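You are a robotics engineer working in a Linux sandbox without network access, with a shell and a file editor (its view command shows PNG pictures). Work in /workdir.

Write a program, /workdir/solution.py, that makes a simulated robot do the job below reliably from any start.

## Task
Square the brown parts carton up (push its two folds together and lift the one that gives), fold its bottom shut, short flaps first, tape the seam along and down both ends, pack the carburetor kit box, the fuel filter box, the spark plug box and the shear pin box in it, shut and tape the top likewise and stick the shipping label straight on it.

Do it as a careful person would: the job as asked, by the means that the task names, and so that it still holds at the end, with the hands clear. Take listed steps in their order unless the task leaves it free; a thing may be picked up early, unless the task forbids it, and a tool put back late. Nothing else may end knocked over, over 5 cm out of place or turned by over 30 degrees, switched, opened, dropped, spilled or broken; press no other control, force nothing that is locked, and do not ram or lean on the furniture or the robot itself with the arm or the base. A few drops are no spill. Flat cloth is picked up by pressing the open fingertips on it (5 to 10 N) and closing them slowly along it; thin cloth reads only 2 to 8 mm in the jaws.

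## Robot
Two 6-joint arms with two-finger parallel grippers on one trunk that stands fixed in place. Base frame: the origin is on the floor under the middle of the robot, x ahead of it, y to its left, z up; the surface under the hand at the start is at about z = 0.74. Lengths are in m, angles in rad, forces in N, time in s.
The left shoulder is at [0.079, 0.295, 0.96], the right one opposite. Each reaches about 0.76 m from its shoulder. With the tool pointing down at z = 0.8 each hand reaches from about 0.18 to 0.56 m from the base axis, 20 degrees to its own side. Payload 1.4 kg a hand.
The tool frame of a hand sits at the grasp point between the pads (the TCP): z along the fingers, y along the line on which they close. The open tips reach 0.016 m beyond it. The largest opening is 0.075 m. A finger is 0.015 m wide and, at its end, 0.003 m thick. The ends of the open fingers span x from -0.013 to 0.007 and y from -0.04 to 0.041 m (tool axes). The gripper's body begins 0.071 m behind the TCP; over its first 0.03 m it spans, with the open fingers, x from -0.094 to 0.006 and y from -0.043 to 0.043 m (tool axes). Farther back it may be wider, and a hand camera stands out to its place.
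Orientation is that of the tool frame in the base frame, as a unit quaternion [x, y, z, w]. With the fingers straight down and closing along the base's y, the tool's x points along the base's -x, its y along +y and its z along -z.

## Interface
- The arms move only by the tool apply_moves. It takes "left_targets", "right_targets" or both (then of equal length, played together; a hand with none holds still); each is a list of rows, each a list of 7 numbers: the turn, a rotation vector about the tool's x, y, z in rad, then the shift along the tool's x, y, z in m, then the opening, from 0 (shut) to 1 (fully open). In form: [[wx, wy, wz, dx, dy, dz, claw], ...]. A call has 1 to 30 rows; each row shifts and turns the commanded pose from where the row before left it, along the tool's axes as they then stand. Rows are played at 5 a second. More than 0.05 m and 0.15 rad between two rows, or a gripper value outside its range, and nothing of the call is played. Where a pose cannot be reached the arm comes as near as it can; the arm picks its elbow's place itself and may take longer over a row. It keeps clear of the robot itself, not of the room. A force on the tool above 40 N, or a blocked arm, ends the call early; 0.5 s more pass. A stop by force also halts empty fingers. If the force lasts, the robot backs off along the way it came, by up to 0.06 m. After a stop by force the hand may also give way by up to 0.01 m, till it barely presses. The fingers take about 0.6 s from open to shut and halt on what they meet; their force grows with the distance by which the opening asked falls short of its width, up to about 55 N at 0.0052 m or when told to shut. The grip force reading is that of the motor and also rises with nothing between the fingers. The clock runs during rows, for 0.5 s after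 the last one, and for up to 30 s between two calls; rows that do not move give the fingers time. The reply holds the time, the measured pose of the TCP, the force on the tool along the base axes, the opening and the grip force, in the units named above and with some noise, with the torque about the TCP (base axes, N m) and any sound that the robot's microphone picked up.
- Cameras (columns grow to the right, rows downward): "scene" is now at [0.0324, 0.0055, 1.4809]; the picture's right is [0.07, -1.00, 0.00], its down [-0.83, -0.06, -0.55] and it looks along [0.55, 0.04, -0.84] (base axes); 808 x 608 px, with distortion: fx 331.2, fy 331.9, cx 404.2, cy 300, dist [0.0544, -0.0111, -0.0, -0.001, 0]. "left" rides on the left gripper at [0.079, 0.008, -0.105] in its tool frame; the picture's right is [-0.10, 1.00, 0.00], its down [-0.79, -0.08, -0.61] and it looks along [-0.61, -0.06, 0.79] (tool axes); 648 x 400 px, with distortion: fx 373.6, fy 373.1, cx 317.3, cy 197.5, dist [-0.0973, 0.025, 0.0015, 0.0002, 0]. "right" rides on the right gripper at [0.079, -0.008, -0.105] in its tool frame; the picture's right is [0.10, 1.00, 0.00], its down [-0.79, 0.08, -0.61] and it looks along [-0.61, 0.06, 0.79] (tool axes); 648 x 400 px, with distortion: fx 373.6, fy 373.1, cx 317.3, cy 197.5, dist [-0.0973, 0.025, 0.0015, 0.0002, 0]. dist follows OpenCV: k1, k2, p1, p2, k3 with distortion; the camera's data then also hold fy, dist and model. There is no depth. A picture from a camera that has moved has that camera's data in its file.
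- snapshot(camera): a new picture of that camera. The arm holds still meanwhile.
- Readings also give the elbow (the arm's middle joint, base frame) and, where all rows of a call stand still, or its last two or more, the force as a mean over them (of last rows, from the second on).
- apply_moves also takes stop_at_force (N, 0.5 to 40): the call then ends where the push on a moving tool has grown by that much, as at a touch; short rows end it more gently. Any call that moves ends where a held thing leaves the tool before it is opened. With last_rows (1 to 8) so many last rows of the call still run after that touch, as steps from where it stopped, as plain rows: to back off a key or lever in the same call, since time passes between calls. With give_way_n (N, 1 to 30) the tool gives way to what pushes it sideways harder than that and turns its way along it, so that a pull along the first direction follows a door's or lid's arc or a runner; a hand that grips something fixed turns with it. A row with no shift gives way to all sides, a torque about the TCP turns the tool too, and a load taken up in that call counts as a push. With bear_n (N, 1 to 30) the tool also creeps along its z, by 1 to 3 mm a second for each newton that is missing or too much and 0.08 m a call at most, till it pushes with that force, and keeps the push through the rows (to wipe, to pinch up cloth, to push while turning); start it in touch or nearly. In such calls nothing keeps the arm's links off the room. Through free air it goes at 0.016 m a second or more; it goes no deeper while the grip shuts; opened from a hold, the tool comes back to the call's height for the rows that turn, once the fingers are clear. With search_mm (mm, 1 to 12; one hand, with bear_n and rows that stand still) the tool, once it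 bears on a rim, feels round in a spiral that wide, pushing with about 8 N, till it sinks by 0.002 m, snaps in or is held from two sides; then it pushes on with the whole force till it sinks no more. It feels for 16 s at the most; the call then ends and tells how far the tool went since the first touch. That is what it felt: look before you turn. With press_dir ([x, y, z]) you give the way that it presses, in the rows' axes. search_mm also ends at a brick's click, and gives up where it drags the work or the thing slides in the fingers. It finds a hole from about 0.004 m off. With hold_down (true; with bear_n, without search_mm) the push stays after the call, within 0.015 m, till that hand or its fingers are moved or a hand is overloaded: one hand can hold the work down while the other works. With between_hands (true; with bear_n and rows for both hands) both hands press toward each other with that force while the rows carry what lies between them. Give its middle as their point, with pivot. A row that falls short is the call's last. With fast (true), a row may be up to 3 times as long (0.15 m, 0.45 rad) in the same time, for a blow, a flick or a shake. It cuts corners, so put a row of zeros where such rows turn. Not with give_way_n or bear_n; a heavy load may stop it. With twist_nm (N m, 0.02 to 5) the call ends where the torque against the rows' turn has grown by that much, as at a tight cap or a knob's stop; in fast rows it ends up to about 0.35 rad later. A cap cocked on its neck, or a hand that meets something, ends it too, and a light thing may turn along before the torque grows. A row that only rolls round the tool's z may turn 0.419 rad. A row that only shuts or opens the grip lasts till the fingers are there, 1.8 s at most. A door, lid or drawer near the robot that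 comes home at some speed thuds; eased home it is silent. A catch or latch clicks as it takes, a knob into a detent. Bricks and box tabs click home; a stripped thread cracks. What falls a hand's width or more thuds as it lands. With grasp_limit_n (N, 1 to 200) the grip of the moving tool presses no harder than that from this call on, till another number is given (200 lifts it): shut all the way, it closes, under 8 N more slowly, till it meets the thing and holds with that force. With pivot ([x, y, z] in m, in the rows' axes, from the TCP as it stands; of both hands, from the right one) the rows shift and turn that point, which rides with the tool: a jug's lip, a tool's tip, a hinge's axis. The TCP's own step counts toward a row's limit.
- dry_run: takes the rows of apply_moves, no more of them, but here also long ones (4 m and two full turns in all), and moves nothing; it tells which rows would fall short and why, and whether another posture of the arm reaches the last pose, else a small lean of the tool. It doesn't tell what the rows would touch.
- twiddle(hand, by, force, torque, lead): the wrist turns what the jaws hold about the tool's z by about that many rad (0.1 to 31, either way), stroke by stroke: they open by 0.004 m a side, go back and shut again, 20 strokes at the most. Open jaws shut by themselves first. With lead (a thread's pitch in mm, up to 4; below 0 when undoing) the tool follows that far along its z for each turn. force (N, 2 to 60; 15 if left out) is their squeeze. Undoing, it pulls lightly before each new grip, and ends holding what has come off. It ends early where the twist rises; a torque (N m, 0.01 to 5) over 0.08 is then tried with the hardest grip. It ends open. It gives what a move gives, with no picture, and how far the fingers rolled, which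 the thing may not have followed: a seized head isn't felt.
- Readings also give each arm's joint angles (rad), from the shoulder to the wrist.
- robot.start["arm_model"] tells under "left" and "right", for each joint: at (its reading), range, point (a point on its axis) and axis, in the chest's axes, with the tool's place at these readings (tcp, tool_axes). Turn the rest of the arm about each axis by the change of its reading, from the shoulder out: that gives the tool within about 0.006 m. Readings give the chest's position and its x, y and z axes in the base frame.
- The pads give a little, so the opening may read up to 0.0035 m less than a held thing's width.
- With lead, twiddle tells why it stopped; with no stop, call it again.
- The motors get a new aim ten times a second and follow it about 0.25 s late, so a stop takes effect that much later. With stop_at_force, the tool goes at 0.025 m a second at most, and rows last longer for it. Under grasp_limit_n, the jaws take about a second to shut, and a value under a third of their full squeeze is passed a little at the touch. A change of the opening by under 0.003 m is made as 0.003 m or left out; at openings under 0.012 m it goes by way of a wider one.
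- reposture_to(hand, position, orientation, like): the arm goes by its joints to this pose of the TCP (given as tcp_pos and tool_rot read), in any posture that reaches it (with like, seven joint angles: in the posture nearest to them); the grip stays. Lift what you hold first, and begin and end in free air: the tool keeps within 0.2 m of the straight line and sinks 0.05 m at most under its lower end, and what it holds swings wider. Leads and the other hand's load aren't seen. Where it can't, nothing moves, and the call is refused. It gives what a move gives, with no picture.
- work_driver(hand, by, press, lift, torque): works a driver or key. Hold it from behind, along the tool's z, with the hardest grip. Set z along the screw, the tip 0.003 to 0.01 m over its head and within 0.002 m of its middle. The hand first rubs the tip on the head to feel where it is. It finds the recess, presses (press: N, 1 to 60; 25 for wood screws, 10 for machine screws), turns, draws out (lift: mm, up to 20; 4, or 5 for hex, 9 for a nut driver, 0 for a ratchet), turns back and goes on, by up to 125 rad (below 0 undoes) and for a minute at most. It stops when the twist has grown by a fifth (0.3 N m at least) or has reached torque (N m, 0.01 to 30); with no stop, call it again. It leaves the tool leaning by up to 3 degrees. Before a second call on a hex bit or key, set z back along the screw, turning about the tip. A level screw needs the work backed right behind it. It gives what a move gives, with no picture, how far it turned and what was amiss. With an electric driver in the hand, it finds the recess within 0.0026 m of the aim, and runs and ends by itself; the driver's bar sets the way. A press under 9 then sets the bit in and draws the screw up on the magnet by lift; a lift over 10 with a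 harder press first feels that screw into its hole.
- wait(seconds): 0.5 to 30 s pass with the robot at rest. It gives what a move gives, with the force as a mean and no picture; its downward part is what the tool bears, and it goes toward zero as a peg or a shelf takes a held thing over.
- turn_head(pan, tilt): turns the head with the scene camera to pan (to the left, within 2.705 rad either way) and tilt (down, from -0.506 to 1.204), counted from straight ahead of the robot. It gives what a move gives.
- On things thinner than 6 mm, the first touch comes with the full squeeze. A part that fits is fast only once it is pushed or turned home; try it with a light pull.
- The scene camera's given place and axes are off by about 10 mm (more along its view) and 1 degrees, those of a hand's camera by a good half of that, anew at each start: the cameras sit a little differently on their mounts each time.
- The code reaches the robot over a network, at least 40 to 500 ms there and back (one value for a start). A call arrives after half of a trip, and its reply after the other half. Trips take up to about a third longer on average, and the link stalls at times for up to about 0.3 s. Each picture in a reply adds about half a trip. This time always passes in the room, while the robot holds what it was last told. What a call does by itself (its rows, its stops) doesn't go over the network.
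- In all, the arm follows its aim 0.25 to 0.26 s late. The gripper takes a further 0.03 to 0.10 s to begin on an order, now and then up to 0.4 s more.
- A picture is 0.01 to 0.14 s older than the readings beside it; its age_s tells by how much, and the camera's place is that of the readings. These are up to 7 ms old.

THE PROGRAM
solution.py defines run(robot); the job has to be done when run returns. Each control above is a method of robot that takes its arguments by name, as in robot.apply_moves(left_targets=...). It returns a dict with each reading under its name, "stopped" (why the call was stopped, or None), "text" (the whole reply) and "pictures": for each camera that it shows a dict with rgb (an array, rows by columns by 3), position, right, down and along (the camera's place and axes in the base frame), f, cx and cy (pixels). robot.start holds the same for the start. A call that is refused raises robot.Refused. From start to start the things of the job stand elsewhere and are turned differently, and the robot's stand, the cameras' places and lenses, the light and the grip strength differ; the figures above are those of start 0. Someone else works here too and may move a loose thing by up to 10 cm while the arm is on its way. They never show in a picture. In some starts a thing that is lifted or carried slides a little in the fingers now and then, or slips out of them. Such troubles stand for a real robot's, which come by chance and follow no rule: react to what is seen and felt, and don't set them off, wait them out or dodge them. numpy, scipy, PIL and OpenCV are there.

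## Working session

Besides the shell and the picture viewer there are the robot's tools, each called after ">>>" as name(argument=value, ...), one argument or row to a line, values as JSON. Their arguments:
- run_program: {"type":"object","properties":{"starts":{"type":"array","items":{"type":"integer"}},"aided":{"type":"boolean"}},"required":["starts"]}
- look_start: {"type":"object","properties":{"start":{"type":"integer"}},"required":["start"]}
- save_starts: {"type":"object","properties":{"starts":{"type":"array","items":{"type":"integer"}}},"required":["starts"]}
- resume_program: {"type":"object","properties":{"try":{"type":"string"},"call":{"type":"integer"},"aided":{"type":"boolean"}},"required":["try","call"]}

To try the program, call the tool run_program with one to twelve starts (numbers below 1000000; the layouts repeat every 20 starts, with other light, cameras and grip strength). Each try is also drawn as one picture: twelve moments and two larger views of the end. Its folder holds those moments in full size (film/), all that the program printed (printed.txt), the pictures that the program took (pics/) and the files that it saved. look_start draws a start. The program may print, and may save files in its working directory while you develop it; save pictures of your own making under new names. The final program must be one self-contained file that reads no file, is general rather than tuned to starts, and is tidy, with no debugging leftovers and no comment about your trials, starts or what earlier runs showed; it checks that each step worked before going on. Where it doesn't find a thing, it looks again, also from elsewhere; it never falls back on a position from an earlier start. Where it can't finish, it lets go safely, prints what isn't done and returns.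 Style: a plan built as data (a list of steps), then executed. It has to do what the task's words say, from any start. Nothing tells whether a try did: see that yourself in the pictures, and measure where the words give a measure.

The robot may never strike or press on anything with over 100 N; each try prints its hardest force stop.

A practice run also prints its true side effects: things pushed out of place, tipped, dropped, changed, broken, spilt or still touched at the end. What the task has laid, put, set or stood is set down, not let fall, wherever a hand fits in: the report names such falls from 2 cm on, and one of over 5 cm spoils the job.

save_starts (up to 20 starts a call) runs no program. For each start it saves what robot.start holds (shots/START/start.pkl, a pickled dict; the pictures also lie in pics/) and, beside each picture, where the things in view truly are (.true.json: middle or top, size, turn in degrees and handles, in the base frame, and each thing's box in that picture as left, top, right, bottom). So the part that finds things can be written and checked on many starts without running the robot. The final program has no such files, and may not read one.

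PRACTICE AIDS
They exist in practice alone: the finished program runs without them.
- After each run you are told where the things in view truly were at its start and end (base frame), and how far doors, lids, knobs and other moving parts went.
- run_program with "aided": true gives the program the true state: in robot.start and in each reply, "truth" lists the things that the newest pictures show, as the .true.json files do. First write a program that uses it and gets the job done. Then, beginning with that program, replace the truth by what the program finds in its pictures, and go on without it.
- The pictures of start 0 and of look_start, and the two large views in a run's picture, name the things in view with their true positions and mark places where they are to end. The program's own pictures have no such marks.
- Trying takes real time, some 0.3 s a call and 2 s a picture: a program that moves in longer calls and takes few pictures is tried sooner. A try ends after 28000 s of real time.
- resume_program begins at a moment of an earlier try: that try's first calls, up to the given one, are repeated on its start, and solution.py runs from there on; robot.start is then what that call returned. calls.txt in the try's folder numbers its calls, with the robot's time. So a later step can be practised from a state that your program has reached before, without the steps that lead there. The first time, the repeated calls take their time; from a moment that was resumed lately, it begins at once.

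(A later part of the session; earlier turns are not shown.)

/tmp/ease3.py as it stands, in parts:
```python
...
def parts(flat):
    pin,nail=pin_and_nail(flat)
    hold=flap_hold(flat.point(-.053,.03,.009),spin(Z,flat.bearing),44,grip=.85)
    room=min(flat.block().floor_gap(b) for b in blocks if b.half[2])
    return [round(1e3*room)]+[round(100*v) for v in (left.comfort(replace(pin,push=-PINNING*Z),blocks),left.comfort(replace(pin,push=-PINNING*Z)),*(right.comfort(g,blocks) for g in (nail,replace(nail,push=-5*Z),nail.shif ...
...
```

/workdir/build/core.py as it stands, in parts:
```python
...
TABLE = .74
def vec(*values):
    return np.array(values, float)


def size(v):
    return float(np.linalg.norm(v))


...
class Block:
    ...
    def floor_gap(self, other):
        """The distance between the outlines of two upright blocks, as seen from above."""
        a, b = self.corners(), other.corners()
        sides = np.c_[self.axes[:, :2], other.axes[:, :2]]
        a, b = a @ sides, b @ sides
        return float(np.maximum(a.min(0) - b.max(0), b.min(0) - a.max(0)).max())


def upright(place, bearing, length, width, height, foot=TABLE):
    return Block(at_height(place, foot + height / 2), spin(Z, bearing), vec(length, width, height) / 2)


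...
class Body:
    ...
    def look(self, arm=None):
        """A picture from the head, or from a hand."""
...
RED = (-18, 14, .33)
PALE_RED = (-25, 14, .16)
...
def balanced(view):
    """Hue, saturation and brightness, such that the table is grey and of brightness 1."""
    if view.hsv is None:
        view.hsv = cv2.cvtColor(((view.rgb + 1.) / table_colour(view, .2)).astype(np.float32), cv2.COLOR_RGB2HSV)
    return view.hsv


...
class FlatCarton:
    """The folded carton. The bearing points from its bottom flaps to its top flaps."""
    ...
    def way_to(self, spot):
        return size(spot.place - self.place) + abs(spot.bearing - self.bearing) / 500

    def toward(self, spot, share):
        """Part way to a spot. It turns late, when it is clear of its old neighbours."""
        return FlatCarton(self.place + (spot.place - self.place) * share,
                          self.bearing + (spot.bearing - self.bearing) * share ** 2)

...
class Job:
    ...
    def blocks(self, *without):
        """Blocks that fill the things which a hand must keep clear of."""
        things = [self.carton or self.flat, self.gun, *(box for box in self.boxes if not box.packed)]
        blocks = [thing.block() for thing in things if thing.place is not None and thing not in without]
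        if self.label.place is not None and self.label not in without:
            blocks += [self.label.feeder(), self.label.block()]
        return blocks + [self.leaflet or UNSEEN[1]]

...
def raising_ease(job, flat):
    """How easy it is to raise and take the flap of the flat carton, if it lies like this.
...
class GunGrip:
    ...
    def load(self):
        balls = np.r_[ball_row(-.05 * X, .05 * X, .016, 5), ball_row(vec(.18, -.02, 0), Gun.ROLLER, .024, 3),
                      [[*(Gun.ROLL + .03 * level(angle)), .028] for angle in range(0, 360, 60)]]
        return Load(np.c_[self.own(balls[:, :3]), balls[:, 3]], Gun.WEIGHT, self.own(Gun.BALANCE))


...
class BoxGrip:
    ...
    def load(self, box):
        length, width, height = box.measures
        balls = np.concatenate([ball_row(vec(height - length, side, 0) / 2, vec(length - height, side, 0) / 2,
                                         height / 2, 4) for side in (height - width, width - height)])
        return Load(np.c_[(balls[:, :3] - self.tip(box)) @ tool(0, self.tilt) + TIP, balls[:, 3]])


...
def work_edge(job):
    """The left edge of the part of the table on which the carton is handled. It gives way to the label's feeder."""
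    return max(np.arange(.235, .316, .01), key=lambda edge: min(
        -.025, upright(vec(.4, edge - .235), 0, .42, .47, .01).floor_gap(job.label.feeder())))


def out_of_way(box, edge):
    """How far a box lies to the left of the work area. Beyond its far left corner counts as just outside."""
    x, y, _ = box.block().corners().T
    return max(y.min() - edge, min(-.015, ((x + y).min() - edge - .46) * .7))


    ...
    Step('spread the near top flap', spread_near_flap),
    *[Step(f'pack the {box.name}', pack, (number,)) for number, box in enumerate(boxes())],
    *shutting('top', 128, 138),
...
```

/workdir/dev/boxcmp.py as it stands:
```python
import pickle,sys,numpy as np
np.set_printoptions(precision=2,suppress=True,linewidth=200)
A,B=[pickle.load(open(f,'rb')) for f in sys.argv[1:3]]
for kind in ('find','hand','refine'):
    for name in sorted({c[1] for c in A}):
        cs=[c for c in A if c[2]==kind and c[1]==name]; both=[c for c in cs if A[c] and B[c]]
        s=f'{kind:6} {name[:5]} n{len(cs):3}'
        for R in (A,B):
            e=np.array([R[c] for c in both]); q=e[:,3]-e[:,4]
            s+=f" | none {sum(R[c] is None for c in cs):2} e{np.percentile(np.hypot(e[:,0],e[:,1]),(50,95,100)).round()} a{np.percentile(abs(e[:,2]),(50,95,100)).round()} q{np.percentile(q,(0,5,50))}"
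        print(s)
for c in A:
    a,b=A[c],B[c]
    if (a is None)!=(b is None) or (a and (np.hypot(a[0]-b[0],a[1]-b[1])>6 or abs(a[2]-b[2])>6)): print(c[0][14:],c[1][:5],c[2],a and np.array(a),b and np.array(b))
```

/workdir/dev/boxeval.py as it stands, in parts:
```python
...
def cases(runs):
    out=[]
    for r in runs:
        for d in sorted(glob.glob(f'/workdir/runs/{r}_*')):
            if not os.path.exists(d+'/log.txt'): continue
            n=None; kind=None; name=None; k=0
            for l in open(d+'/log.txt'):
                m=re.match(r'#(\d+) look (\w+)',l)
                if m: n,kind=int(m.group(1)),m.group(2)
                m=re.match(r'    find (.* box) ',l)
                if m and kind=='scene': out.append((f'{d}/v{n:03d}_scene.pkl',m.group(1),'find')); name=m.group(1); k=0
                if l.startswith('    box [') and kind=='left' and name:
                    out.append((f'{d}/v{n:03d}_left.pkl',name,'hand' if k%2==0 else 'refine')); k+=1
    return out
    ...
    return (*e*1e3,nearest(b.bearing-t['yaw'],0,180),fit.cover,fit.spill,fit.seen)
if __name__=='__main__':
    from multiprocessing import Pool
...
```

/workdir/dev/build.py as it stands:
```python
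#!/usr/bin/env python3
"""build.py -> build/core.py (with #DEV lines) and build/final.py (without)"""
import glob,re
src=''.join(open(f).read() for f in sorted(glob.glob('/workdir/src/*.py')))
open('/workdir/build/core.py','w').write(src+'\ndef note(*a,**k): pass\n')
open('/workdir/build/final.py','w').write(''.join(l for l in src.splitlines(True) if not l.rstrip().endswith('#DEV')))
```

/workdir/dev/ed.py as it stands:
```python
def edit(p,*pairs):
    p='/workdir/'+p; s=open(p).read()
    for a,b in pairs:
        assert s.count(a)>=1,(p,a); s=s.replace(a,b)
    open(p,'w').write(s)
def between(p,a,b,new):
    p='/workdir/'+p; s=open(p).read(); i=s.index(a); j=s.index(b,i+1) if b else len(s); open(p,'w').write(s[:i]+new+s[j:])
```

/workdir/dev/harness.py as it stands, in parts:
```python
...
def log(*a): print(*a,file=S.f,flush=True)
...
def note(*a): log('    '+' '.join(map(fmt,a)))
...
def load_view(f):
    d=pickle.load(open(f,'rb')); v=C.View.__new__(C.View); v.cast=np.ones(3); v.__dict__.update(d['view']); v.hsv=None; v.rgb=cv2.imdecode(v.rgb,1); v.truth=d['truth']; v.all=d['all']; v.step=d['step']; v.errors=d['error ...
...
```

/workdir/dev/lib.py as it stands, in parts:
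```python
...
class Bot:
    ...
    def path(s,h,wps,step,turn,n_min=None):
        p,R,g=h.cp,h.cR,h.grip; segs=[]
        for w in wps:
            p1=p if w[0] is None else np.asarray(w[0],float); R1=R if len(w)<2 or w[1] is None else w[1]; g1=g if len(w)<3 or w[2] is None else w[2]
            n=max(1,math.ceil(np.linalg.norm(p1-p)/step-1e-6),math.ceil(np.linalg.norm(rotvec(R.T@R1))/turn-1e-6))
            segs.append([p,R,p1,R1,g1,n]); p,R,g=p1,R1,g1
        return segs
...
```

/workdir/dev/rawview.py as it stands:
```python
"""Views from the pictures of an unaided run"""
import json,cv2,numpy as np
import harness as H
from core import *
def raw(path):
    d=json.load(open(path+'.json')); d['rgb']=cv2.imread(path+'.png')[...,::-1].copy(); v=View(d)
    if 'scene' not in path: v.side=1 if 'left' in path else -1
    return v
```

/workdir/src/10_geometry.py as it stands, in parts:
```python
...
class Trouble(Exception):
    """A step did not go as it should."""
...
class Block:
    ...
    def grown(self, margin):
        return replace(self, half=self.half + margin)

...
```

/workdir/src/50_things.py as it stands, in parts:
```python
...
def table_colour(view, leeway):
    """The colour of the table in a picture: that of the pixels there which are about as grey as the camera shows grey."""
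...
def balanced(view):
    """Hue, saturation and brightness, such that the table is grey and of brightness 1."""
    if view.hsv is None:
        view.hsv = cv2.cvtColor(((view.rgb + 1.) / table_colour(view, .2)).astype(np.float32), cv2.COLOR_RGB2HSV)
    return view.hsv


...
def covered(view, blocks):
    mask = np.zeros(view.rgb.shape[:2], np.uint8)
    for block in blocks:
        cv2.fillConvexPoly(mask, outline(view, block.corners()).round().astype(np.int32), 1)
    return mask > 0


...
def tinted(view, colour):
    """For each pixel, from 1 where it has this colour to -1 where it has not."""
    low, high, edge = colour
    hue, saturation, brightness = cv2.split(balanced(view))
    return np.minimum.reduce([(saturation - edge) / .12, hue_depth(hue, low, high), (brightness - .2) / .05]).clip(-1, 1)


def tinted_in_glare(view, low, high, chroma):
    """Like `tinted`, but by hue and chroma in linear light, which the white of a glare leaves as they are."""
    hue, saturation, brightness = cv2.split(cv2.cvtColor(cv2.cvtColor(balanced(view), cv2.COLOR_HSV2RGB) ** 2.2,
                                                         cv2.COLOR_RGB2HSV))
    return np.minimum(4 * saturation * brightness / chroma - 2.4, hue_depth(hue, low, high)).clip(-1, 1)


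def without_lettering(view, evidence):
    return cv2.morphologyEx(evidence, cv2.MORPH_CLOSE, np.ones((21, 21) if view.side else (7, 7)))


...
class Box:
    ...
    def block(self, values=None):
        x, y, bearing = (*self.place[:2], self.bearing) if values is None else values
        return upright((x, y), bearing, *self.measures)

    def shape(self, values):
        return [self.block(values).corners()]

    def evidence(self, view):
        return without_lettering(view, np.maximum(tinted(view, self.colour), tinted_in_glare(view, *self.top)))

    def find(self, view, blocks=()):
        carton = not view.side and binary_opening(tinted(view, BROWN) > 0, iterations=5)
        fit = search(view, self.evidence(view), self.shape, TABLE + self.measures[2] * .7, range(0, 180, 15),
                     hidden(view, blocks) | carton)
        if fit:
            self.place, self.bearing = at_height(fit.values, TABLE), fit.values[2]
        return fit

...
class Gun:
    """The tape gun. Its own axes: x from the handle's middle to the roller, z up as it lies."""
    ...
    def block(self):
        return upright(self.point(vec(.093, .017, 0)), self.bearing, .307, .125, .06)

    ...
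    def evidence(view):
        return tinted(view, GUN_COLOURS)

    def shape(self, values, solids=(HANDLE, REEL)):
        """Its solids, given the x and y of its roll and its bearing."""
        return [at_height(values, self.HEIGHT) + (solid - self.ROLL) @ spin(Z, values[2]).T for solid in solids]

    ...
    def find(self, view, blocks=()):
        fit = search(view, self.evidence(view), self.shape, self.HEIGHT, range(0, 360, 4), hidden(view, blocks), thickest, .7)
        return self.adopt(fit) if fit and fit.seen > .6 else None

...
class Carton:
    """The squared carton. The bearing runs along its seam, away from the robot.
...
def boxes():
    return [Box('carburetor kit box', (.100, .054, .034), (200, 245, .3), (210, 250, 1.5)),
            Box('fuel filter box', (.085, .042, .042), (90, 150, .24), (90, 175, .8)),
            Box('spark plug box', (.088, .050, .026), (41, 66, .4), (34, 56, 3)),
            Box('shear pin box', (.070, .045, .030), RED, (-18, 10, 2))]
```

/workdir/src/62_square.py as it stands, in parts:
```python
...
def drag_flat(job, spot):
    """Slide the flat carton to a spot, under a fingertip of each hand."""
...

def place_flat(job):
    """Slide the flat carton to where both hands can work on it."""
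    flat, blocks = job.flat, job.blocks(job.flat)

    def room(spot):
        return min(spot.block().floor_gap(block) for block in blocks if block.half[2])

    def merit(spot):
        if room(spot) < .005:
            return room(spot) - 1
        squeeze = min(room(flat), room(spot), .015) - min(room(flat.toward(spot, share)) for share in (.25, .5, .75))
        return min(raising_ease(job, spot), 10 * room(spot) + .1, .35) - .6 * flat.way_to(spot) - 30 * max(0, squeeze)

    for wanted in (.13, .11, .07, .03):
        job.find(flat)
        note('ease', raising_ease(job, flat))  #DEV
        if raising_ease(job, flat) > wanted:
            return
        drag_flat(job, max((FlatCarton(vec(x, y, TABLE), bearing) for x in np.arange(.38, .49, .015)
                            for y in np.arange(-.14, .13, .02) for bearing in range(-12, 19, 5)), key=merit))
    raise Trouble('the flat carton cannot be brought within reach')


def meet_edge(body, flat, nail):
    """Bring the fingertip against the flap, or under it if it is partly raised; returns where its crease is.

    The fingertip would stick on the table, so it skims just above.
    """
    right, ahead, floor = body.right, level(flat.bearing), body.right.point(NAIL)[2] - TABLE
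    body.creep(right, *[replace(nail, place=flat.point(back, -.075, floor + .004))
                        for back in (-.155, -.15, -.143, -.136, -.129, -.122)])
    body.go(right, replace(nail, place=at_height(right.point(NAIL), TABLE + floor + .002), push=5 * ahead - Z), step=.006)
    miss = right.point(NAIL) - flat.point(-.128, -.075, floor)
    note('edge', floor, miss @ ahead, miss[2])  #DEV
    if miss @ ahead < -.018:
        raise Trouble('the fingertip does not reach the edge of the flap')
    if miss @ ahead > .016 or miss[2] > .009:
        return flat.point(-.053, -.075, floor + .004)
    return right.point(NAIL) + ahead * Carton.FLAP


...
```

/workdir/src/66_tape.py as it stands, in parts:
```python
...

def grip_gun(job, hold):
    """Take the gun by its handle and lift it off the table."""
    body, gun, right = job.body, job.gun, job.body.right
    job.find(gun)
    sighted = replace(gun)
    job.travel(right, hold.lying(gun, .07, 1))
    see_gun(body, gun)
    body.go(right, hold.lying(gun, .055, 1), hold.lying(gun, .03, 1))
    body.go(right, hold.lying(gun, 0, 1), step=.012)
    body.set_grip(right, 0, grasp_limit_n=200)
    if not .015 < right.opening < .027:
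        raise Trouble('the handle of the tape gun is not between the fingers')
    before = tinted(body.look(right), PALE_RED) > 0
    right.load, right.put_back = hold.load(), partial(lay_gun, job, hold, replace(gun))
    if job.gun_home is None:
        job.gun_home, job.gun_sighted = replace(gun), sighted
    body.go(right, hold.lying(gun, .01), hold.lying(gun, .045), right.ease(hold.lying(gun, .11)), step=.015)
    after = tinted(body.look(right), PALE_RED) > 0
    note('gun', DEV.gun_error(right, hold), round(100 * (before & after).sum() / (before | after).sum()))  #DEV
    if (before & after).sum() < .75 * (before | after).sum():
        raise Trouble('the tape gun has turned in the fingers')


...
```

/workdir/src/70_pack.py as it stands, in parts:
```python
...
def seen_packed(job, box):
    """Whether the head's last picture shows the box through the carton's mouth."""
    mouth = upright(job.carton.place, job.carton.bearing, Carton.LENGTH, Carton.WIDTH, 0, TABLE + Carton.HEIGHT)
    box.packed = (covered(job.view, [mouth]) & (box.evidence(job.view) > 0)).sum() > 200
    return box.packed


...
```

```bash
cd /workdir && cat dev/evalcarton.py | head -40; dev/py <<'EOF'
from rawview import *
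for f,box in (('runs/113_start106/pics/588_scene',(430,470,300,380)),('runs/113_start110/pics/013_right',None),('runs/113_start100/pics/004_scene',(430,470,300,380))):
    import glob
    if not glob.glob(f+'.png'): f=sorted(glob.glob(f.rsplit('/',1)[0]+'/*_'+f.rsplit('_',1)[1]+'.png'))[3][:-4]
    v=raw(f); g=v.rgb.astype(np.float32); m=cv2.GaussianBlur(g,(0,0),3); r=g-m; L=m.mean(2)
    print(f,[ (lo,round(float(1.48*np.median(np.abs(r[k][:,1]))),1),round(float(1.48*np.median(np.abs(r[k][:,0]-r[k][:,1]))),1)) for lo in (15,30,60,100,150) for k in [(L>lo)&(L<lo*1.4)] if k.sum()>500])
EOF
```

```text
"""evalcarton.py [-p] views... : carton vision against truth (parked arms only)"""
import sys,glob,time,os,pickle; import harness as H, numpy as np, cv2
from views import sheet,tag
C=H.C; ims=[]; refs={}
for f in [a for a in sys.argv[1:] if a[0]!='-']:
    v=H.load_view(f); T=v.all
    if v.side or 'carton back wall' not in T or 'carton' not in v.truth or np.abs(v.robot[:14,1]).min()<.3 or np.abs(v.robot[-42:-28,1]).min()<.3: continue
    z=(T['carton']['centre'][2]+T['carton back wall']['centre'][2])/2
    if z<.78: continue
    q=0 if z>.86 else 1 if z>.83 else 2
    t=H.true_carton(C.Carton(None,0,None,q),T)
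    c=C.Carton(t.place+C.vec(.02,-.02,0),t.bearing+8,np.zeros(4) if t.flaps.max()<40 or q==1 else np.array([88.,88,0,0]) if t.flaps[3]<20 else np.array([88.,88,53,53]) if t.flaps[3]<80 else np.full(4,90.),q)
    t0=time.time(); ref=H.load_view(sorted(glob.glob('/workdir/runs/063_start8/v*scene.pkl'))[-1]) if 'start8' in f and f<'runs/068' else H.load_view(sorted(glob.glob(os.path.dirname(f)+'/v*scene.pkl'))[4]); fl=C.FlatCarton(); fl.find(ref); cl=cv2.dilate(((C.tinted(ref,C.BROWN)>0)&~C.hidden(ref,[C.Block(fl.block().middle,fl.block().axes,fl.block().half+.01)])).astype(np.uint8),np.ones((3,3)))>0; t0=time.time(); fit=c.find(v,clutter=cl)
    print(f.split('/')[-2][:3],f[-13:-10],q,'d',H.I((c.place-t.place)[:2]*1e3),'b %.0f sh %.0f/%.0f'%(c.bearing-t.bearing,c.shear,t.shear),H.I(c.flaps),'/',H.I(t.flaps),'q%.2f c%.2f %.1fs'%(fit.quality,fit.cover,time.time()-t0))
    im=cv2.resize(v.rgb,None,fx=2,fy=2)
    for face in c.faces(v.place): cv2.polylines(im,[((v.pixels(face)*2+.5)*16).astype(np.int32)],True,(0,255,255),1,cv2.LINE_AA,4)
    ims.append(tag(im[290:790,620:1060],f[-13:-10]))
if '-p' in sys.argv: sheet(ims[:8],4)
runs/113_start106/pics/588_scene [(15, 18.1, 1.7), (30, 3.6, 1.7), (60, 4.8, 2.0), (100, 5.6, 1.8), (150, 5.5, 2.0)]
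runs/113_start110/pics/054_right [(30, 2.8, 1.6), (60, 3.8, 2.0), (100, 3.1, 1.8), (150, 10.1, 2.0)]
runs/113_start100/pics/009_scene [(15, 27.5, 4.7), (30, 51.2, 3.7), (60, 6.2, 2.4), (100, 1.7, 0.9), (150, 5.6, 0.9)]
```

```bash
cd /workdir && dev/py <<'EOF'
from ed import *
edit('src/50_things.py',
('''    """Hue, saturation and brightness, such that the table is grey and of brightness 1."""
    if view.hsv is None:
        view.hsv = cv2.cvtColor(((view.rgb + 1.) / table_colour(view, .2)).astype(np.float32), cv2.COLOR_RGB2HSV)
''','''    """Hue, saturation and brightness without the grain, such that the table is grey and of brightness 1."""
    if view.hsv is None:
        smooth = cv2.bilateralFilter(view.rgb.astype(np.float32) + 1, 5, 16, 2)
        view.hsv = cv2.cvtColor(smooth / table_colour(view, .2).astype(np.float32), cv2.COLOR_RGB2HSV)
'''))
EOF
python3 dev/build.py; cat >> dev/rawview.py <<'EOF'
def degrade(v,gain=.7,sigma=1.7,seed=0):
    """darker and grainier than any start seen"""
    r=np.random.default_rng(seed); n=cv2.GaussianBlur(r.normal(size=v.rgb.shape).astype(np.float32),(0,0),.6); n/=n.std()
    v.rgb=np.clip(v.rgb*gain+n*sigma/1.41+r.normal(size=v.rgb.shape[:2]+(1,))*1.5,0,255).round().astype(np.uint8); v.hsv=None; return v
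EOF
cat > dev/packeval.py <<'EOF'
from rawview import *
import glob,re,sys,core as C
C.note=lambda *a:None
def cases(runs):
    for r in runs:
        for d in sorted(glob.glob(f'/workdir/runs/{r}_*')):
            step=''
            for l in open(d+'/log.txt'):
                m=re.match(r'#(\d+) look (\w+)',l)
                if m: n=int(m.group(1))
                if l.startswith('== '): step=l
                m=re.match(r'    carton \[(-?\d+),(-?\d+)\] (\S+)',l)
                if m and 'pack the' in step: yield f'{d}/v{n:03d}_scene.pkl',vec(int(m.group(1))/1e3,int(m.group(2))/1e3,.74),float(m.group(3).replace('m','e-3'))
def one(c):
    f,place,bearing=c; out=[]
    for bad in (0,1):
        v=H.load_view(f)
        if bad: degrade(v)
        carton=Carton(place,bearing,np.array([-35.,0,0,0]),2); g=Gun(); g.find(v)
        mouth=covered(v,[upright(place,bearing,Carton.LENGTH,Carton.WIDTH,0,TABLE+Carton.HEIGHT)])
        for b in boxes():
            t=np.array(v.all[b.name]['centre']); inside=size((t-place)[:2])<.1
            ev=np.maximum(tinted(v,b.colour),tinted_in_glare(v,*b.top))
            old=(mouth&(b.evidence(v)>0)).sum(); new=(mouth&binary_opening(ev>0,np.ones((3,3)))).sum()
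            fit=b.find(v,[carton.block()]+([g.block()] if g.place is not None else []))
            out.append((f[14:],bad,b.name[:5],inside,old,new,bool(fit),g.place is not None))
    return out
if __name__=='__main__':
    from multiprocessing import Pool
    cv2.setNumThreads(1)
    with Pool(2) as p: R=sum(p.map(one,list(cases(sys.argv[1].split(','))),chunksize=4),[])
    for bad in (0,1):
        for name in ('carbu','fuel ','spark','shear'):
            s=f'{bad} {name}'
            for inside in (0,1):
                r=np.array([x[4:7] for x in R if x[1]==bad and x[2]==name and x[3]==inside],int)
                s+=f' | in{inside} n{len(r)} closed {np.percentile(r[:,0],(0,50,100)).astype(int)} opened {np.percentile(r[:,1],(0,50,100)).astype(int)} found {r[:,2].sum()}'
            print(s)
    print([x for x in R if x[3] and x[6]][:8])
EOF
time dev/py dev/packeval.py 111,112
```

```text
0 carbu | in0 n35 closed [0 0 0] opened [0 0 0] found 34 | in1 n150 closed [ 540  792 1151] opened [ 538  788 1111] found 0
0 fuel  | in0 n77 closed [0 0 0] opened [0 0 0] found 77 | in1 n108 closed [151 512 838] opened [ 92 495 823] found 0
0 spark | in0 n119 closed [  0   0 101] opened [0 0 0] found 119 | in1 n66 closed [ 534  754 1067] opened [475 680 926] found 0
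0 shear | in0 n164 closed [0 0 0] opened [0 0 0] found 164 | in1 n21 closed [416 529 791] opened [413 529 763] found 2
1 carbu | in0 n35 closed [0 0 0] opened [0 0 0] found 34 | in1 n150 closed [ 538  794 1151] opened [ 534  789 1084] found 0
1 fuel  | in0 n77 closed [0 0 0] opened [0 0 0] found 77 | in1 n108 closed [162 515 839] opened [ 56 490 819] found 0
1 spark | in0 n119 closed [  0  16 201] opened [ 0  0 36] found 119 | in1 n66 closed [ 532  800 1211] opened [466 700 943] found 0
1 shear | in0 n164 closed [0 0 1] opened [0 0 0] found 164 | in1 n21 closed [416 533 806] opened [412 533 784] found 2
[('111_start66/v759_scene.pkl', 0, 'shear', True, np.int64(502), np.int64(500), True, False), ('111_start66/v759_scene.pkl', 1, 'shear', True, np.int64(504), np.int64(502), True, False), ('112_start66/v741_scene.pkl', 0, 'shear', True, np.int64(508), np.int64(501), True, False), ('112_start66/v741_scene.pkl', 1, 'shear', True, np.int64(506), np.int64(500), True, False)]
real	1m12.805s
user	2m20.881s
sys	0m2.203s
```

```bash
cd /workdir && cat > dev/ioueval.py <<'EOF'
from rawview import *
import glob,re
def masks(v):
    return tinted(v,PALE_RED)>0, binary_opening(tinted(v,RED)>0,iterations=2), binary_opening((tinted(v,RED)>0)&(balanced(v)[...,2]>.45),iterations=2)
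def iou(a,b): return [round(100*(x&y).sum()/max(1,(x|y).sum())) for x,y in zip(masks(a),masks(b))]
R=[]
for d in sorted(glob.glob('runs/112_*')):
    looks=[]
    for l in open(d+'/log.txt'):
        m=re.match(r'#(\d+) look right',l)
        if m: looks.append(int(m.group(1)))
        if l.startswith('== '): step=l.split()[1]
        if re.match(r'    gun (\[|None)',l):
            vs=lambda:[H.load_view(f'{d}/v{n:03d}_right.pkl') for n in looks[-2:]]
            R.append((iou(*vs()),iou(*[degrade(v,seed=k) for k,v in enumerate(vs())]),d[9:],step,l.split()[1]))
for r in sorted(R,key=lambda r:min(r[0][1],r[1][1]))[:8]: print(*r)
print(np.percentile([r[0]+r[1] for r in R],(5,50),axis=0))
for s in (104,107,110):
    fs=sorted(glob.glob(f'runs/113_start{s}/pics/*_right.png'),key=lambda f:int(f.split('/')[-1].split('_')[0]))
    print(s,[iou(raw(fs[k][:-4]),raw(fs[k+1][:-4])) for k in (-2,-5,-8)])
EOF
dev/py dev/ioueval.py
```

```text
[65, 65, 70] [64, 65, 70] start90 29 [-27,-6,-98]
[90, 86, 93] [84, 82, 94] start66 29 [-6,-11,-10]
[86, 85, 95] [82, 91, 94] start86 29 [-16,-13,-4]
[90, 89, 93] [89, 87, 97] start26 8 [12,8,-17]
[89, 87, 77] [88, 87, 90] start26 9 [-31,-5,-1]
[92, 89, 74] [90, 88, 90] start26 25 [-31,-5,-3]
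[93, 94, 97] [87, 88, 97] start26 29 [-16,-7,-7]
[91, 88, 94] [89, 89, 97] start86 8 [8,5,-5]
[[89.25 86.25 79.75 82.5  87.   86.25]
 [94.   94.   95.   91.   93.   96.  ]]
104 [[83, 84, 95], [84, 85, 96], [83, 84, 94]]
107 [[86, 85, 93], [87, 85, 94], [87, 87, 92]]
110 [[75, 80, 94], [77, 81, 93], [79, 79, 93]]
```

```bash
cd /workdir && dev/py <<'EOF'
from ed import *
edit('dev/ioueval.py',("    return tinted(v,PALE_RED)>0, binary_opening(tinted(v,RED)>0,iterations=2), binary_opening((tinted(v,RED)>0)&(balanced(v)[...,2]>.45),iterations=2)",
"    c=balanced(v)[...,1]*balanced(v)[...,2]*(tinted(v,PALE_RED)>0); top=np.percentile(c,99)\n    return c>.12, c>.25*top, c>.4*top"))
EOF
dev/py dev/ioueval.py
```

```text
[65, 72, 68] [64, 71, 67] start90 29 [-27,-6,-98]
[95, 92, 97] [93, 91, 96] start44 9 [-5,-6,-1]
[90, 91, 94] [86, 91, 94] start46 29 [-17,-11,-8]
[98, 92, 97] [95, 91, 97] start80 9 [-10,-4,-4]
[97, 93, 97] [94, 91, 96] start80 25 [-9,-6,-6]
[84, 93, 97] [85, 92, 97] start26 8 [12,8,-17]
[90, 94, 94] [88, 92, 94] start66 29 [-6,-11,-10]
[92, 93, 95] [89, 92, 95] start80 29 [-5,-6,-5]
[[83.   92.   94.   84.25 91.   94.  ]
 [94.   95.   97.   92.   94.   97.  ]]
104 [[85, 93, 94], [84, 93, 94], [83, 92, 93]]
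107 [[87, 94, 94], [87, 96, 95], [87, 94, 94]]
110 [[79, 90, 93], [80, 90, 93], [82, 90, 94]]
```

```bash
cd /workdir && dev/py <<'EOF'
from ed import *
edit('src/50_things.py',
('''    def evidence(self, view):
        return without_lettering(view, np.maximum(tinted(view, self.colour), tinted_in_glare(view, *self.top)))
''','''    def tint(self, view):
        return np.maximum(tinted(view, self.colour), tinted_in_glare(view, *self.top))

    def evidence(self, view):
        return without_lettering(view, self.tint(view))
'''))
edit('src/70_pack.py',
('''    """Whether the head's last picture shows the box through the carton's mouth."""
    mouth = upright(job.carton.place, job.carton.bearing, Carton.LENGTH, Carton.WIDTH, 0, TABLE + Carton.HEIGHT)
    box.packed = (covered(job.view, [mouth]) & (box.evidence(job.view) > 0)).sum() > 200
''','''    """Whether the head's last picture shows the box through the carton's mouth, and not on the table."""
    carton, view = job.carton, job.view
    mouth = upright(carton.place, carton.bearing, Carton.LENGTH, Carton.WIDTH, 0, TABLE + Carton.HEIGHT)
    inside = covered(view, [mouth]) & binary_opening(box.tint(view) > 0, np.ones((3, 3)))
    box.packed = inside.sum() > 100 and not replace(box).find(view, [job.gun.block(), carton.block()])
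'''))
edit('src/66_tape.py',
('''def grip_gun(job, hold):''','''def held_red(body):
    """The pixels of the right hand's camera that show the gun's red parts."""
    view = body.look(body.right)
    redness = balanced(view)[..., 1:].prod(2) * (tinted(view, PALE_RED) > 0)
    return redness > .4 * np.percentile(redness, 99)


def grip_gun(job, hold):'''),
("before = tinted(body.look(right), PALE_RED) > 0","before = held_red(body)"),
("after = tinted(body.look(right), PALE_RED) > 0","after = held_red(body)"),
("< .75 * (before | after).sum()","< .8 * (before | after).sum()"))
EOF
python3 dev/build.py; python3 dev/boxeval.py 109,111,112 /tmp/box_new2.pkl && python3 dev/boxcmp.py /tmp/box_new.pkl /tmp/box_new2.pkl | grep -v "shear find" | cut -c1-170
cat > solution.py <<'EOF'
import sys; sys.path.insert(0,'/workdir/dev'); import harness as H
def run(robot): H.run(robot,stop=3,strict=True)
EOF
```

```text
1120
find   carbu n143 | none  0 e[10. 19. 20.] a[1. 2. 3.] q[0.85 0.91 0.95] | none  0 e[10. 19. 20.] a[1. 2. 3.] q[0.84 0.9  0.95]
find   fuel  n163 | none  0 e[10. 18. 24.] a[2. 3. 4.] q[0.82 0.86 0.9 ] | none  0 e[10. 18. 23.] a[2. 4. 5.] q[0.81 0.84 0.89]
find   shear n143 | none  0 e[  9. 872. 915.] a[ 1. 21. 72.] q[0.89 0.91 0.96] | none  0 e[ 10. 873. 900.] a[ 1. 18. 33.] q[0.88 0.9  0.94]
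find   spark n166 | none  0 e[ 9. 15. 19.] a[1. 2. 3.] q[0.87 0.91 0.95] | none  0 e[ 9. 15. 19.] a[1. 2. 3.] q[0.84 0.88 0.94]
hand   carbu n 60 | none  0 e[ 7. 17. 23.] a[0. 2. 2.] q[0.66 0.88 0.95] | none  0 e[ 7. 17. 23.] a[0. 2. 2.] q[0.67 0.87 0.95]
hand   fuel  n 70 | none  0 e[ 9. 16. 23.] a[1. 2. 6.] q[0.79 0.88 0.94] | none  0 e[ 9. 16. 23.] a[1. 2. 6.] q[0.79 0.87 0.94]
hand   shear n 59 | none  0 e[ 9. 18. 20.] a[1. 2. 2.] q[0.91 0.93 0.96] | none  0 e[ 9. 18. 20.] a[1. 2. 2.] q[0.91 0.93 0.96]
hand   spark n 64 | none  0 e[ 9. 16. 21.] a[0. 2. 2.] q[0.89 0.94 0.97] | none  0 e[ 9. 16. 21.] a[1. 2. 2.] q[0.89 0.93 0.97]
refine carbu n 60 | none  1 e[ 9. 21. 23.] a[1. 2. 3.] q[0.65 0.81 0.96] | none  1 e[ 9. 21. 24.] a[1. 2. 3.] q[0.66 0.81 0.95]
refine fuel  n 69 | none  0 e[10. 19. 25.] a[1. 2. 6.] q[0.83 0.85 0.95] | none  0 e[10. 19. 25.] a[1. 2. 6.] q[0.77 0.85 0.95]
refine shear n 59 | none  0 e[10. 19. 24.] a[1. 2. 4.] q[0.81 0.91 0.95] | none  0 e[10. 19. 24.] a[1. 2. 4.] q[0.82 0.91 0.95]
refine spark n 64 | none  2 e[ 9. 16. 21.] a[1. 1. 2.] q[0.77 0.9  0.96] | none  2 e[ 9. 16. 21.] a[1. 1. 3.] q[0.77 0.89 0.96]
```

>>> run_program(
  starts=[103],
  aided=true,
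)

```text
start 103: the program ran to its end; ended at 372 s after 178 calls; force stops 0; side effects: none; picture: runs/114_start103/film.png
truly, at the start (base frame, m): brown parts carton middle [0.38, 0.039, 0.742], turned -104.0 degrees; carburetor kit box middle [0.379, 0.309, 0.757], turned 57.0 degrees; brown parts carton inside top [0.335, 0.051, 0.818], turned -104.0 degrees; fuel filter box middle [0.516, 0.23, 0.761], turned -168.0 degrees; spark plug box middle [0.216, 0.236, 0.753], turned -124.0 degrees; shear pin box middle [0.267, 0.447, 0.755], turned 1.0 degrees; shipping label middle [0.514, -0.214, 0.815], turned -105.0 degrees; red tape gun middle [0.352, -0.396, 0.769], turned -5.0 degrees; brown parts carton left bottom flap middle [0.303, 0.09, 0.748], turned to 0.0 degrees (shut 90.0, open 0.0); brown parts carton right wall middle [0.336, -0.136, 0.744], turned to 2.0 degrees (shut 90.0, open 0.0); brown parts carton right top flap middle [0.42, -0.157, 0.744], turned to -0.0 degrees (shut 90.0, open 0.0); brown parts carton front bottom flap middle [0.292, 0.062, 0.742], turned to 0.0 degrees (shut 90.0, open 0.0); brown parts carton left wall middle [0.388, 0.068, 0.748], turned to 2.0 degrees (shut 90.0, open 0.0); label feeder middle [0.539, -0.221, 0.777], turned -105.0 degrees; brown parts carton right bottom flap middle [0.251, -0.114, 0.744], turned to -0.0 degrees (shut 90.0, open 0.0); brown parts carton back wall middle [0.343, -0.106, 0.751], turned to 178.0 degrees (shut 90.0, open 0.0)
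truly, at the end (base frame, m): carburetor kit box middle [0.428, 0.353, 0.757], turned 0.0 degrees; fuel filter box middle [0.529, 0.252, 0.761], turned 135.0 degrees; shipping label middle [0.514, -0.214, 0.815], turned -105.0 degrees; red tape gun middle [0.352, -0.396, 0.769], turned -5.0 degrees
truly, parts that move: brown parts carton left bottom flap turns from 90 (shut) to 0 (open) degrees: 0 at the start, 0 to 0 on the way, 0 at the end; brown parts carton right wall turns from 90 (shut) to 0 (open) degrees: 2 at the start, 2 to 2 on the way, 2 at the end; brown parts carton right top flap turns from 90 (shut) to 0 (open) degrees: -0 at the start, -0 to -0 on the way, -0 at the end; brown parts carton front bottom flap turns from 90 (shut) to 0 (open) degrees: 0 at the start, 0 to 0 on the way, 0 at the end; brown parts carton left wall turns from 90 (shut) to 0 (open) degrees: 2 at the start, 2 to 2 on the way, 2 at the end; brown parts carton right bottom flap turns from 90 (shut) to 0 (open) degrees: -0 at the start, -0 to -0 on the way, -0 at the end; brown parts carton back wall turns from 90 (shut) to 0 (open) degrees: 178 at the start, 178 to 178 on the way, 178 at the end; brown parts carton back top flap turns from 90 (shut) to 0 (open) degrees: 0 at the start, 0 to 0 on the way, 0 at the end
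```

```bash
cd /workdir; grep -E "^==|find flat|ease|drag|table|TROUBLE|END|GAP" runs/114_start103/log.txt | cut -c1-160; ls runs/114_start103/ck*; f=$(ls runs/114_start103/v*scene.pkl | tail -1); python3 dev/views.py 1 2 180,170,640,450 $f
```

```text
== 0 look round (call 0, t 0)
    find flat carton ([358,-36,740] -13.7 96 100)
    table [130,-25,740] 0m
== 1 move the boxes out of the way (call 63, t 129)
    GAP l body8
    GAP l body8
== 2 raise a flap of the flat carton (call 134, t 257)
    find flat carton ([358,-36,740] -13.6 96 100)
    ease -285m
    drag [380,0,740] -12.0 300m
    find flat carton ([378,-4,740] -12.1 96 100)
    ease -79m
    drag [380,0,740] -12.0 300m
    find flat carton ([381,0,740] -11.6 96 100)
    ease -66m
    drag [380,0,740] -12.0 300m
    find flat carton ([381,0,740] -11.6 96 100)
    ease -66m
    drag [380,0,740] -12.0 300m
TROUBLE 2 Trouble('the flat carton cannot be brought within reach')
END FAIL 2 RuntimeError('stop at trouble') t 372 real 393
runs/114_start103/ck00_0.pkl
runs/114_start103/ck01_63.pkl
runs/114_start103/ck02_134.pkl
```

View /workdir/pics/a.png

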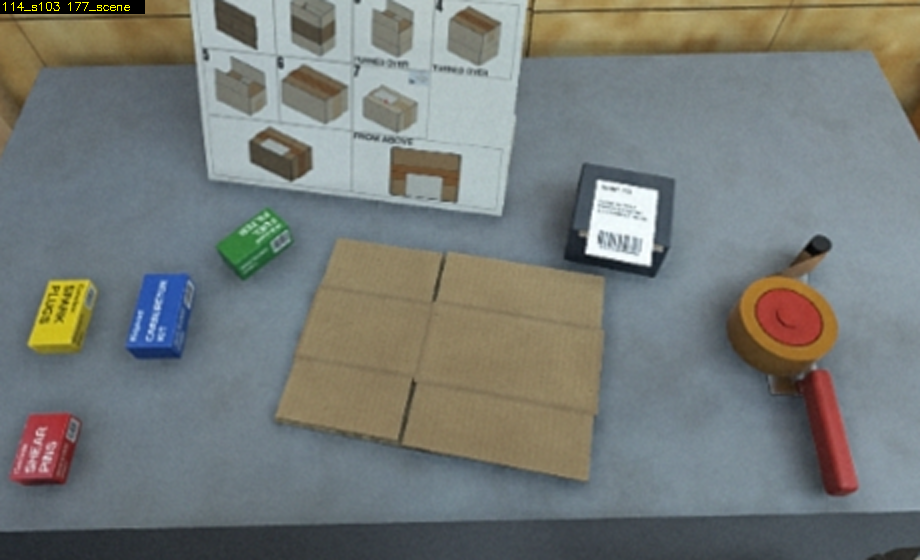

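```bash
cd /workdir && grep -E "    move|find fuel" runs/114_start103/log.txt | cut -c1-160; dev/py <<'EOF'
import harness as H, pickle
from core import *
job=pickle.load(open('runs/114_start103/ck02_134.pkl','rb'))[0]
flat=job.flat; blocks=job.blocks(job.flat); names=['gun','carb','fuel','spark','shear','feeder','label','leaflet']
print('edge',work_edge(job),[(b.name[:4],b.place,round(out_of_way(b,work_edge(job)),3)) for b in job.boxes], job.leaflet.middle)
for b in (-12,-7,-2,3,8):
    print('bearing',b)
    for x in np.arange(.38,.45,.015):
        s=f'{x:.3f}'
        for y in np.arange(-.02,.11,.02):
            sp=FlatCarton(vec(x,y,TABLE),b); r=min((sp.block().floor_gap(k),n) for k,n in zip(blocks,names) if k.half[2])
            s+=f' {raising_ease(job,sp)*1e3:4.0f}/{r[0]*1e3:3.0f}{r[1][:2]}'
        print(s)
EOF
```

```text
    find fuel filter box ([508,228,740] 14.1 89 100)
    move carburetor kit box (0 0 [425,350,740] 0)
    move spark plug box (25m 0 [425,475,740] 0)
    find fuel filter box ([508,228,740] 14.5 90 100)
    move fuel filter box (0 0 [525,250,740] -45)
    find fuel filter box ([521,248,740] 134.5 92 100)
edge 0.30500000000000005 [('carb', array([0.421, 0.35 , 0.74 ]), np.float64(0.017)), ('fuel', array([0.521, 0.248, 0.74 ]), np.float64(-0.019)), ('spar', array([0.425, 0.473, 0.74 ]), np.float64(0.142)), ('shea', array([0.262, 0.443, 0.74 ]), np.float64(0.115))] [0.703 0.142 0.873]
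bearing -12
0.380  -66/  1fe  -69/  6fe  -72/ 11fe  -76/ 11fu  -80/ -8fu  -84/-24fu  -89/-38fu
0.395   12/-13fe   11/ -8fe   10/ -3fe    9/  2fe    7/-11fu    6/-31fu    4/-49fu
0.410  143/-28fe  143/-23fe  143/-18fe  143/-13fe  143/-15fu  143/-34fu  143/-54fu
0.425  175/-43fe  175/-37fe  175/-32fe  175/-14fe  175/-18fu  175/-37fu  175/-57fu
0.440  175/-57fe  175/-50fe  175/-30fe  175/-10fe  175/-21fu  175/-40fu  175/-60fu
bearing -7
0.380  -32/-14fe  -30/ -9fe  -28/ -4fe  -27/  1fe  -25/-10fu  -24/-24fu  -22/-38fu
0.395   71/-28fe   74/-23fe   77/-18fe   81/ -9fe   85/-20fu   89/-35fu   93/-49fu
0.410  184/-43fe  186/-38fe  189/-27fe  192/ -7fe  195/-23fu  198/-43fu  201/-59fu
0.425  300/-57fe  300/-45fe  300/-25fe  300/ -5fe  300/-25fu  300/-45fu  300/-65fu
0.440  300/-63fe  300/-43fe  300/-23fe  300/ -7fu  300/-27fu  300/-47fu  300/-67fu
bearing -2
0.380    7/-27fe    8/-22fe    9/-17fe   10/ -0fe   11/ -8fu   12/-22fu   13/-36fu
0.395   87/-42fe   89/-37fe   92/-20fe   95/ -5fu   99/-19fu  102/-33fu  106/-47fu
0.410  205/-56fe  207/-39fe  210/-19fe  212/-13fu  215/-29fu  218/-43fu  221/-57fu
0.425  340/-59fe  342/-39fe  343/-19fe  345/-14fu  348/-34fu  350/-54fu  353/-68fu
0.440  425/-58fe  425/-38fe  425/-18fe  425/-14fu  425/-34fu  425/-54fu  425/-74fu
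bearing 3
0.380   -2/-40fe   -2/-31fe   -1/-11fe    0/  9fe    1/ -4fu    2/-18fu    3/-24fu
0.395  117/-51fe  119/-31fe  121/-12fe  124/ -1fu  127/-15fu  130/-29fu  134/-39fu
0.410  241/-52fe  243/-32fe  245/-12fe  248/-12fu  250/-26fu  253/-40fu  256/-54fu
0.425  375/-53fe  377/-33fe  379/-13fe  381/-22fu  383/-36fu  385/-50fu  388/-64fu
0.440  516/-54fe  518/-34fe  519/-14fe  521/-23fu  523/-43fu  525/-61fu  511/-75fu
bearing 8
0.380    4/-42fe    5/-22fe    5/ -3fe    6/ 15fu    7/  1fu    8/ -7fu    9/-10fu
0.395  129/-44fe  131/-24fe  134/ -5fe  136/  4fu  139/-10fu  142/-22fu  146/-25fu
0.410  250/-46fe  252/-27fe  254/ -7fe  256/ -6fu  258/-21fu  261/-35fu  264/-40fu
0.425  386/-48fe  387/-29fe  388/ -9fe  390/-17fu  392/-31fu  394/-45fu  396/-55fu
0.440  485/-51fe  528/-31fe  529/-13fu  531/-28fu  532/-42fu  534/-56fu  466/-70fu
```

```bash
cd /workdir && cat dev/boxsim.py
```

```text
"""offline box logistics: boxsim.py layouts trials"""
import sys,glob,pickle,time,copy; sys.path[:0]=['/workdir/dev']
import harness as H, numpy as np
C=H.C; C.note=lambda *a:None
def job_for(L):
    fs=sorted(f for f in glob.glob('/workdir/runs/*_start*/ck01_*.pkl') if int(f.split('/')[-2].split('start')[1])%20==L)
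    for f in sorted(fs,key=lambda f:(f.split("/")[-2],-int(f.split("_")[-1][:-4])))[::-1]:
        try:
            j=pickle.load(open(f,'rb'))[0]
            if j.table is not None: j.old=j.poses; j.poses=C.fitted_poses(j.table,j.label,j.body.right); return j
        except Exception as e: pass
if __name__=='__main__':
  for L in eval(sys.argv[1]):
    j0=job_for(L)
    if j0 is None: print(L,'none'); continue
    for t in range(int(sys.argv[2])):
        j=copy.deepcopy(j0); rng=np.random.default_rng(t); out=[]; t0=time.time()
        if t:
            for _ in range(50):
                b=j.boxes[rng.integers(4)]; s=C.replace(b,place=b.place+C.level(rng.uniform(0,360))*rng.uniform(.05,.1))
                if j.table.inset(s.block().corners())>0 and min(s.block().floor_gap(x) for x in j.blocks(b))>.01: b.place=s.place; break
        j.find=lambda *a:None; j.view=C.Goal(C.vec(.03,0,1.48),None)
        def grip(job,box,hold,bearing):
            box.bearing=bearing; out.append(f'{box.name[:2]}:t{hold.tilt}e{C.grip_ease(job,box,hold,box)*100:.0f}')
        def put(job,box,hold,spot):
            out[-1]+=f'>{spot.place[0]*100:.0f},{spot.place[1]*100:.0f}'; box.place,box.bearing=spot.place,spot.bearing
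        C.grip_box,C.put_box,C.check_grip=grip,put,lambda *a:None
        try:
            C.clear_work_area(j); out.append('|'); j.carton=C.Carton(*j.poses['working'],np.array([-35.,0,0,0]),2)
            for b,s in zip(j.boxes,C.SLOTS):
                for wanted in (.14,.1,.05):
                    if C.best_grip(j,b,[s.hold])[0]<wanted: C.move_box(j,b)
                out.append(f'P{C.best_grip(j,b,[s.hold])[0]*100:.0f}'); b.packed=True
        except C.Trouble as e: out.append('FAIL '+str(e))
        print(L,t,*out,f'{time.time()-t0:.0f}s',flush=True)
```

```bash
cd /workdir && dev/py <<'EOF'
from ed import *
between('src/62_square.py','def place_flat(job):','def meet_edge(','''def flat_spot(job, nudge):
    """The best spot for the flat carton. It may push the boxes aside by `nudge`."""
    flat, blocks = job.flat, job.blocks(job.flat, *job.boxes) + [box.block().grown(-nudge) for box in job.boxes]

    def room(spot):
        return min(spot.block().floor_gap(block) for block in blocks if block.half[2])

    def merit(spot):
        if room(spot) < .005:
            return room(spot) - 1
        squeeze = min(room(flat), room(spot), .015) - min(room(flat.toward(spot, share)) for share in (.25, .5, .75))
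        return min(raising_ease(job, spot), 10 * room(spot) + .1, .35) - .6 * flat.way_to(spot) - 30 * max(0, squeeze)

    return max((FlatCarton(vec(x, y, TABLE), bearing) for x in np.arange(.38, .49, .015)
                for y in np.arange(-.14, .13, .02) for bearing in range(-12, 19, 5)), key=merit)


def place_flat(job):
    """Slide the flat carton to where both hands can work on it."""
    for wanted, nudge in ((.13, 0), (.11, .01), (.07, .02), (.03, .02), (0, None)):
        job.find(job.flat)
        note('ease', raising_ease(job, job.flat))  #DEV
        if raising_ease(job, job.flat) > wanted:
            return
        if nudge is None:
            raise Trouble('the flat carton cannot be brought within reach')
        drag_flat(job, flat_spot(job, nudge))


''')
EOF
grep -n "def floor_gap" -A16 src/10_geometry.py; grep -n "def grown" -A4 src/10_geometry.py; python3 dev/build.py
cat > dev/flatsim.py <<'EOF'
import sys,glob,pickle,copy; sys.path[:0]=['/workdir/dev']
import harness as H, numpy as np
C=H.C; C.note=lambda *a:None
def one(f):
    j=pickle.load(open(f,'rb'))[0]
    for b,n in zip(j.boxes,C.boxes()): b.top=n.top
    out=[]
    for nudge in (0,.01,.02):
        s=C.flat_spot(j,nudge); e=C.raising_ease(j,s); out.append(f'{e*1e3:4.0f}@{s.place[0]*1e3:.0f},{s.place[1]*1e3:.0f},{s.bearing}')
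        if e>.2: break
    return int(f.split('/')[-2].split('start')[1]),C.raising_ease(j,j.flat),out
if __name__=='__main__':
    from multiprocessing import Pool
    fs={}
    for r in sys.argv[1].split(','):
        for f in sorted(glob.glob(f'/workdir/runs/{r}_*/ck02_*.pkl'))[::-1]: fs[f.split('/')[-2].split('_')[1]]=f
    with Pool(2) as p:
        for s,e,out in sorted(p.map(one,fs.values()),key=lambda r:r[0]%20):
            if len(out)>1: print(s%20,s,round(e*1e3),*out)
    print(len(fs))
EOF
time python3 dev/flatsim.py 104,105,106,107,108,109,110,111,112,114
```

```text
134:    def floor_gap(self, other):
135-        """The distance between the outlines of two upright blocks, as seen from above."""
136-        a, b = self.corners(), other.corners()
137-        sides = np.c_[self.axes[:, :2], other.axes[:, :2]]
138-        a, b = a @ sides, b @ sides
139-        return float(np.maximum(a.min(0) - b.max(0), b.min(0) - a.max(0)).max())
140-
141-
142-def upright(place, bearing, length, width, height, foot=TABLE):
143-    return Block(at_height(place, foot + height / 2), spin(Z, bearing), vec(length, width, height) / 2)
144-
145-
146-def ball_row(start, end, radius, count):
147-    return np.c_[np.linspace(start, end, count), np.full(count, radius)]
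148-
149-
150-def ball_gap(a, b):
121:    def grown(self, margin):
122-        return replace(self, half=self.half + margin)
123-
124-    def gap(self, balls):
125-        """The least distance to balls, which are rows of x, y, z and radius."""
3 43 -286  159@410,100,-12  117@395,120,-2  159@410,120,-12
3 83 -304  -72@380,20,-12  -72@380,20,-12  130@395,100,8
3 103 -286  -69@380,0,-12    8@380,80,8  142@395,80,8
7 67 -617  169@440,-100,8  271@470,-100,8
40
real	0m59.410s
user	1m48.526s
sys	0m0.099s
```

```bash
cd /workdir && dev/py <<'EOF'
from ed import *
between('src/62_square.py','def flat_spot(job, nudge):','def meet_edge(','''def flat_spot(job):
    """The best spot for the flat carton. If need be, it nudges a box aside."""
    flat, fixed = job.flat, [block for block in job.blocks(job.flat, *job.boxes) if block.half[2]]

    def room(spot):
        block = spot.block()
        gap = min(block.floor_gap(box.block()) for box in job.boxes)
        return min(max(gap, (gap + .05) / 6), *map(block.floor_gap, fixed))

    def merit(spot):
        if room(spot) < .005:
            return room(spot) - 1
        squeeze = min(room(flat), room(spot), .015) - min(room(flat.toward(spot, share)) for share in (.25, .5, .75))
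        return min(raising_ease(job, spot), 10 * room(spot) + .1, .35) - .6 * flat.way_to(spot) - 30 * max(0, squeeze)

    return max((FlatCarton(vec(x, y, TABLE), bearing) for x in np.arange(.38, .49, .015)
                for y in np.arange(-.14, .13, .02) for bearing in range(-12, 19, 5)), key=merit)


def place_flat(job):
    """Slide the flat carton to where both hands can work on it."""
    for wanted in (.13, .11, .07, .03):
        job.find(job.flat)
        note('ease', raising_ease(job, job.flat))  #DEV
        if raising_ease(job, job.flat) > wanted:
            return
        drag_flat(job, flat_spot(job))
    raise Trouble('the flat carton cannot be brought within reach')


''')
between('dev/flatsim.py','    for nudge in','    return int(',"""    s=C.flat_spot(j); e=C.raising_ease(j,s); g=min(s.block().floor_gap(b.block()) for b in j.boxes)
    out=[f'{e*1e3:4.0f}@{s.place[0]*1e3:.0f},{s.place[1]*1e3:.0f},{s.bearing} gap{g*1e3:.0f}']*(1+(e<.2 or g<.01))
""")
EOF
python3 dev/build.py; python3 dev/flatsim.py 104,105,106,107,108,109,110,111,112,114; grep -hE "ease|drag " runs/111_start83/log.txt | head
```

```text
3 43 -286  213@410,120,-7 gap-6  213@410,120,-7 gap-6
3 83 -304  150@395,120,13 gap-14  150@395,120,13 gap-14
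3 103 -286  167@395,120,13 gap-17  167@395,120,13 gap-17
14 54 -368  175@395,-20,8 gap-14  175@395,-20,8 gap-14
40
    ease -307m
    drag [380,20,740] -12.0 845m 533m
    ease -56m
    drag [380,20,740] -12.0 902m 683m
    ease -72m
    drag [380,20,740] -12.0 902m 672m
    ease -67m
    drag [380,20,740] -12.0 891m 606m
    ease -77m
    drag [380,20,740] -12.0 902m 731m
```

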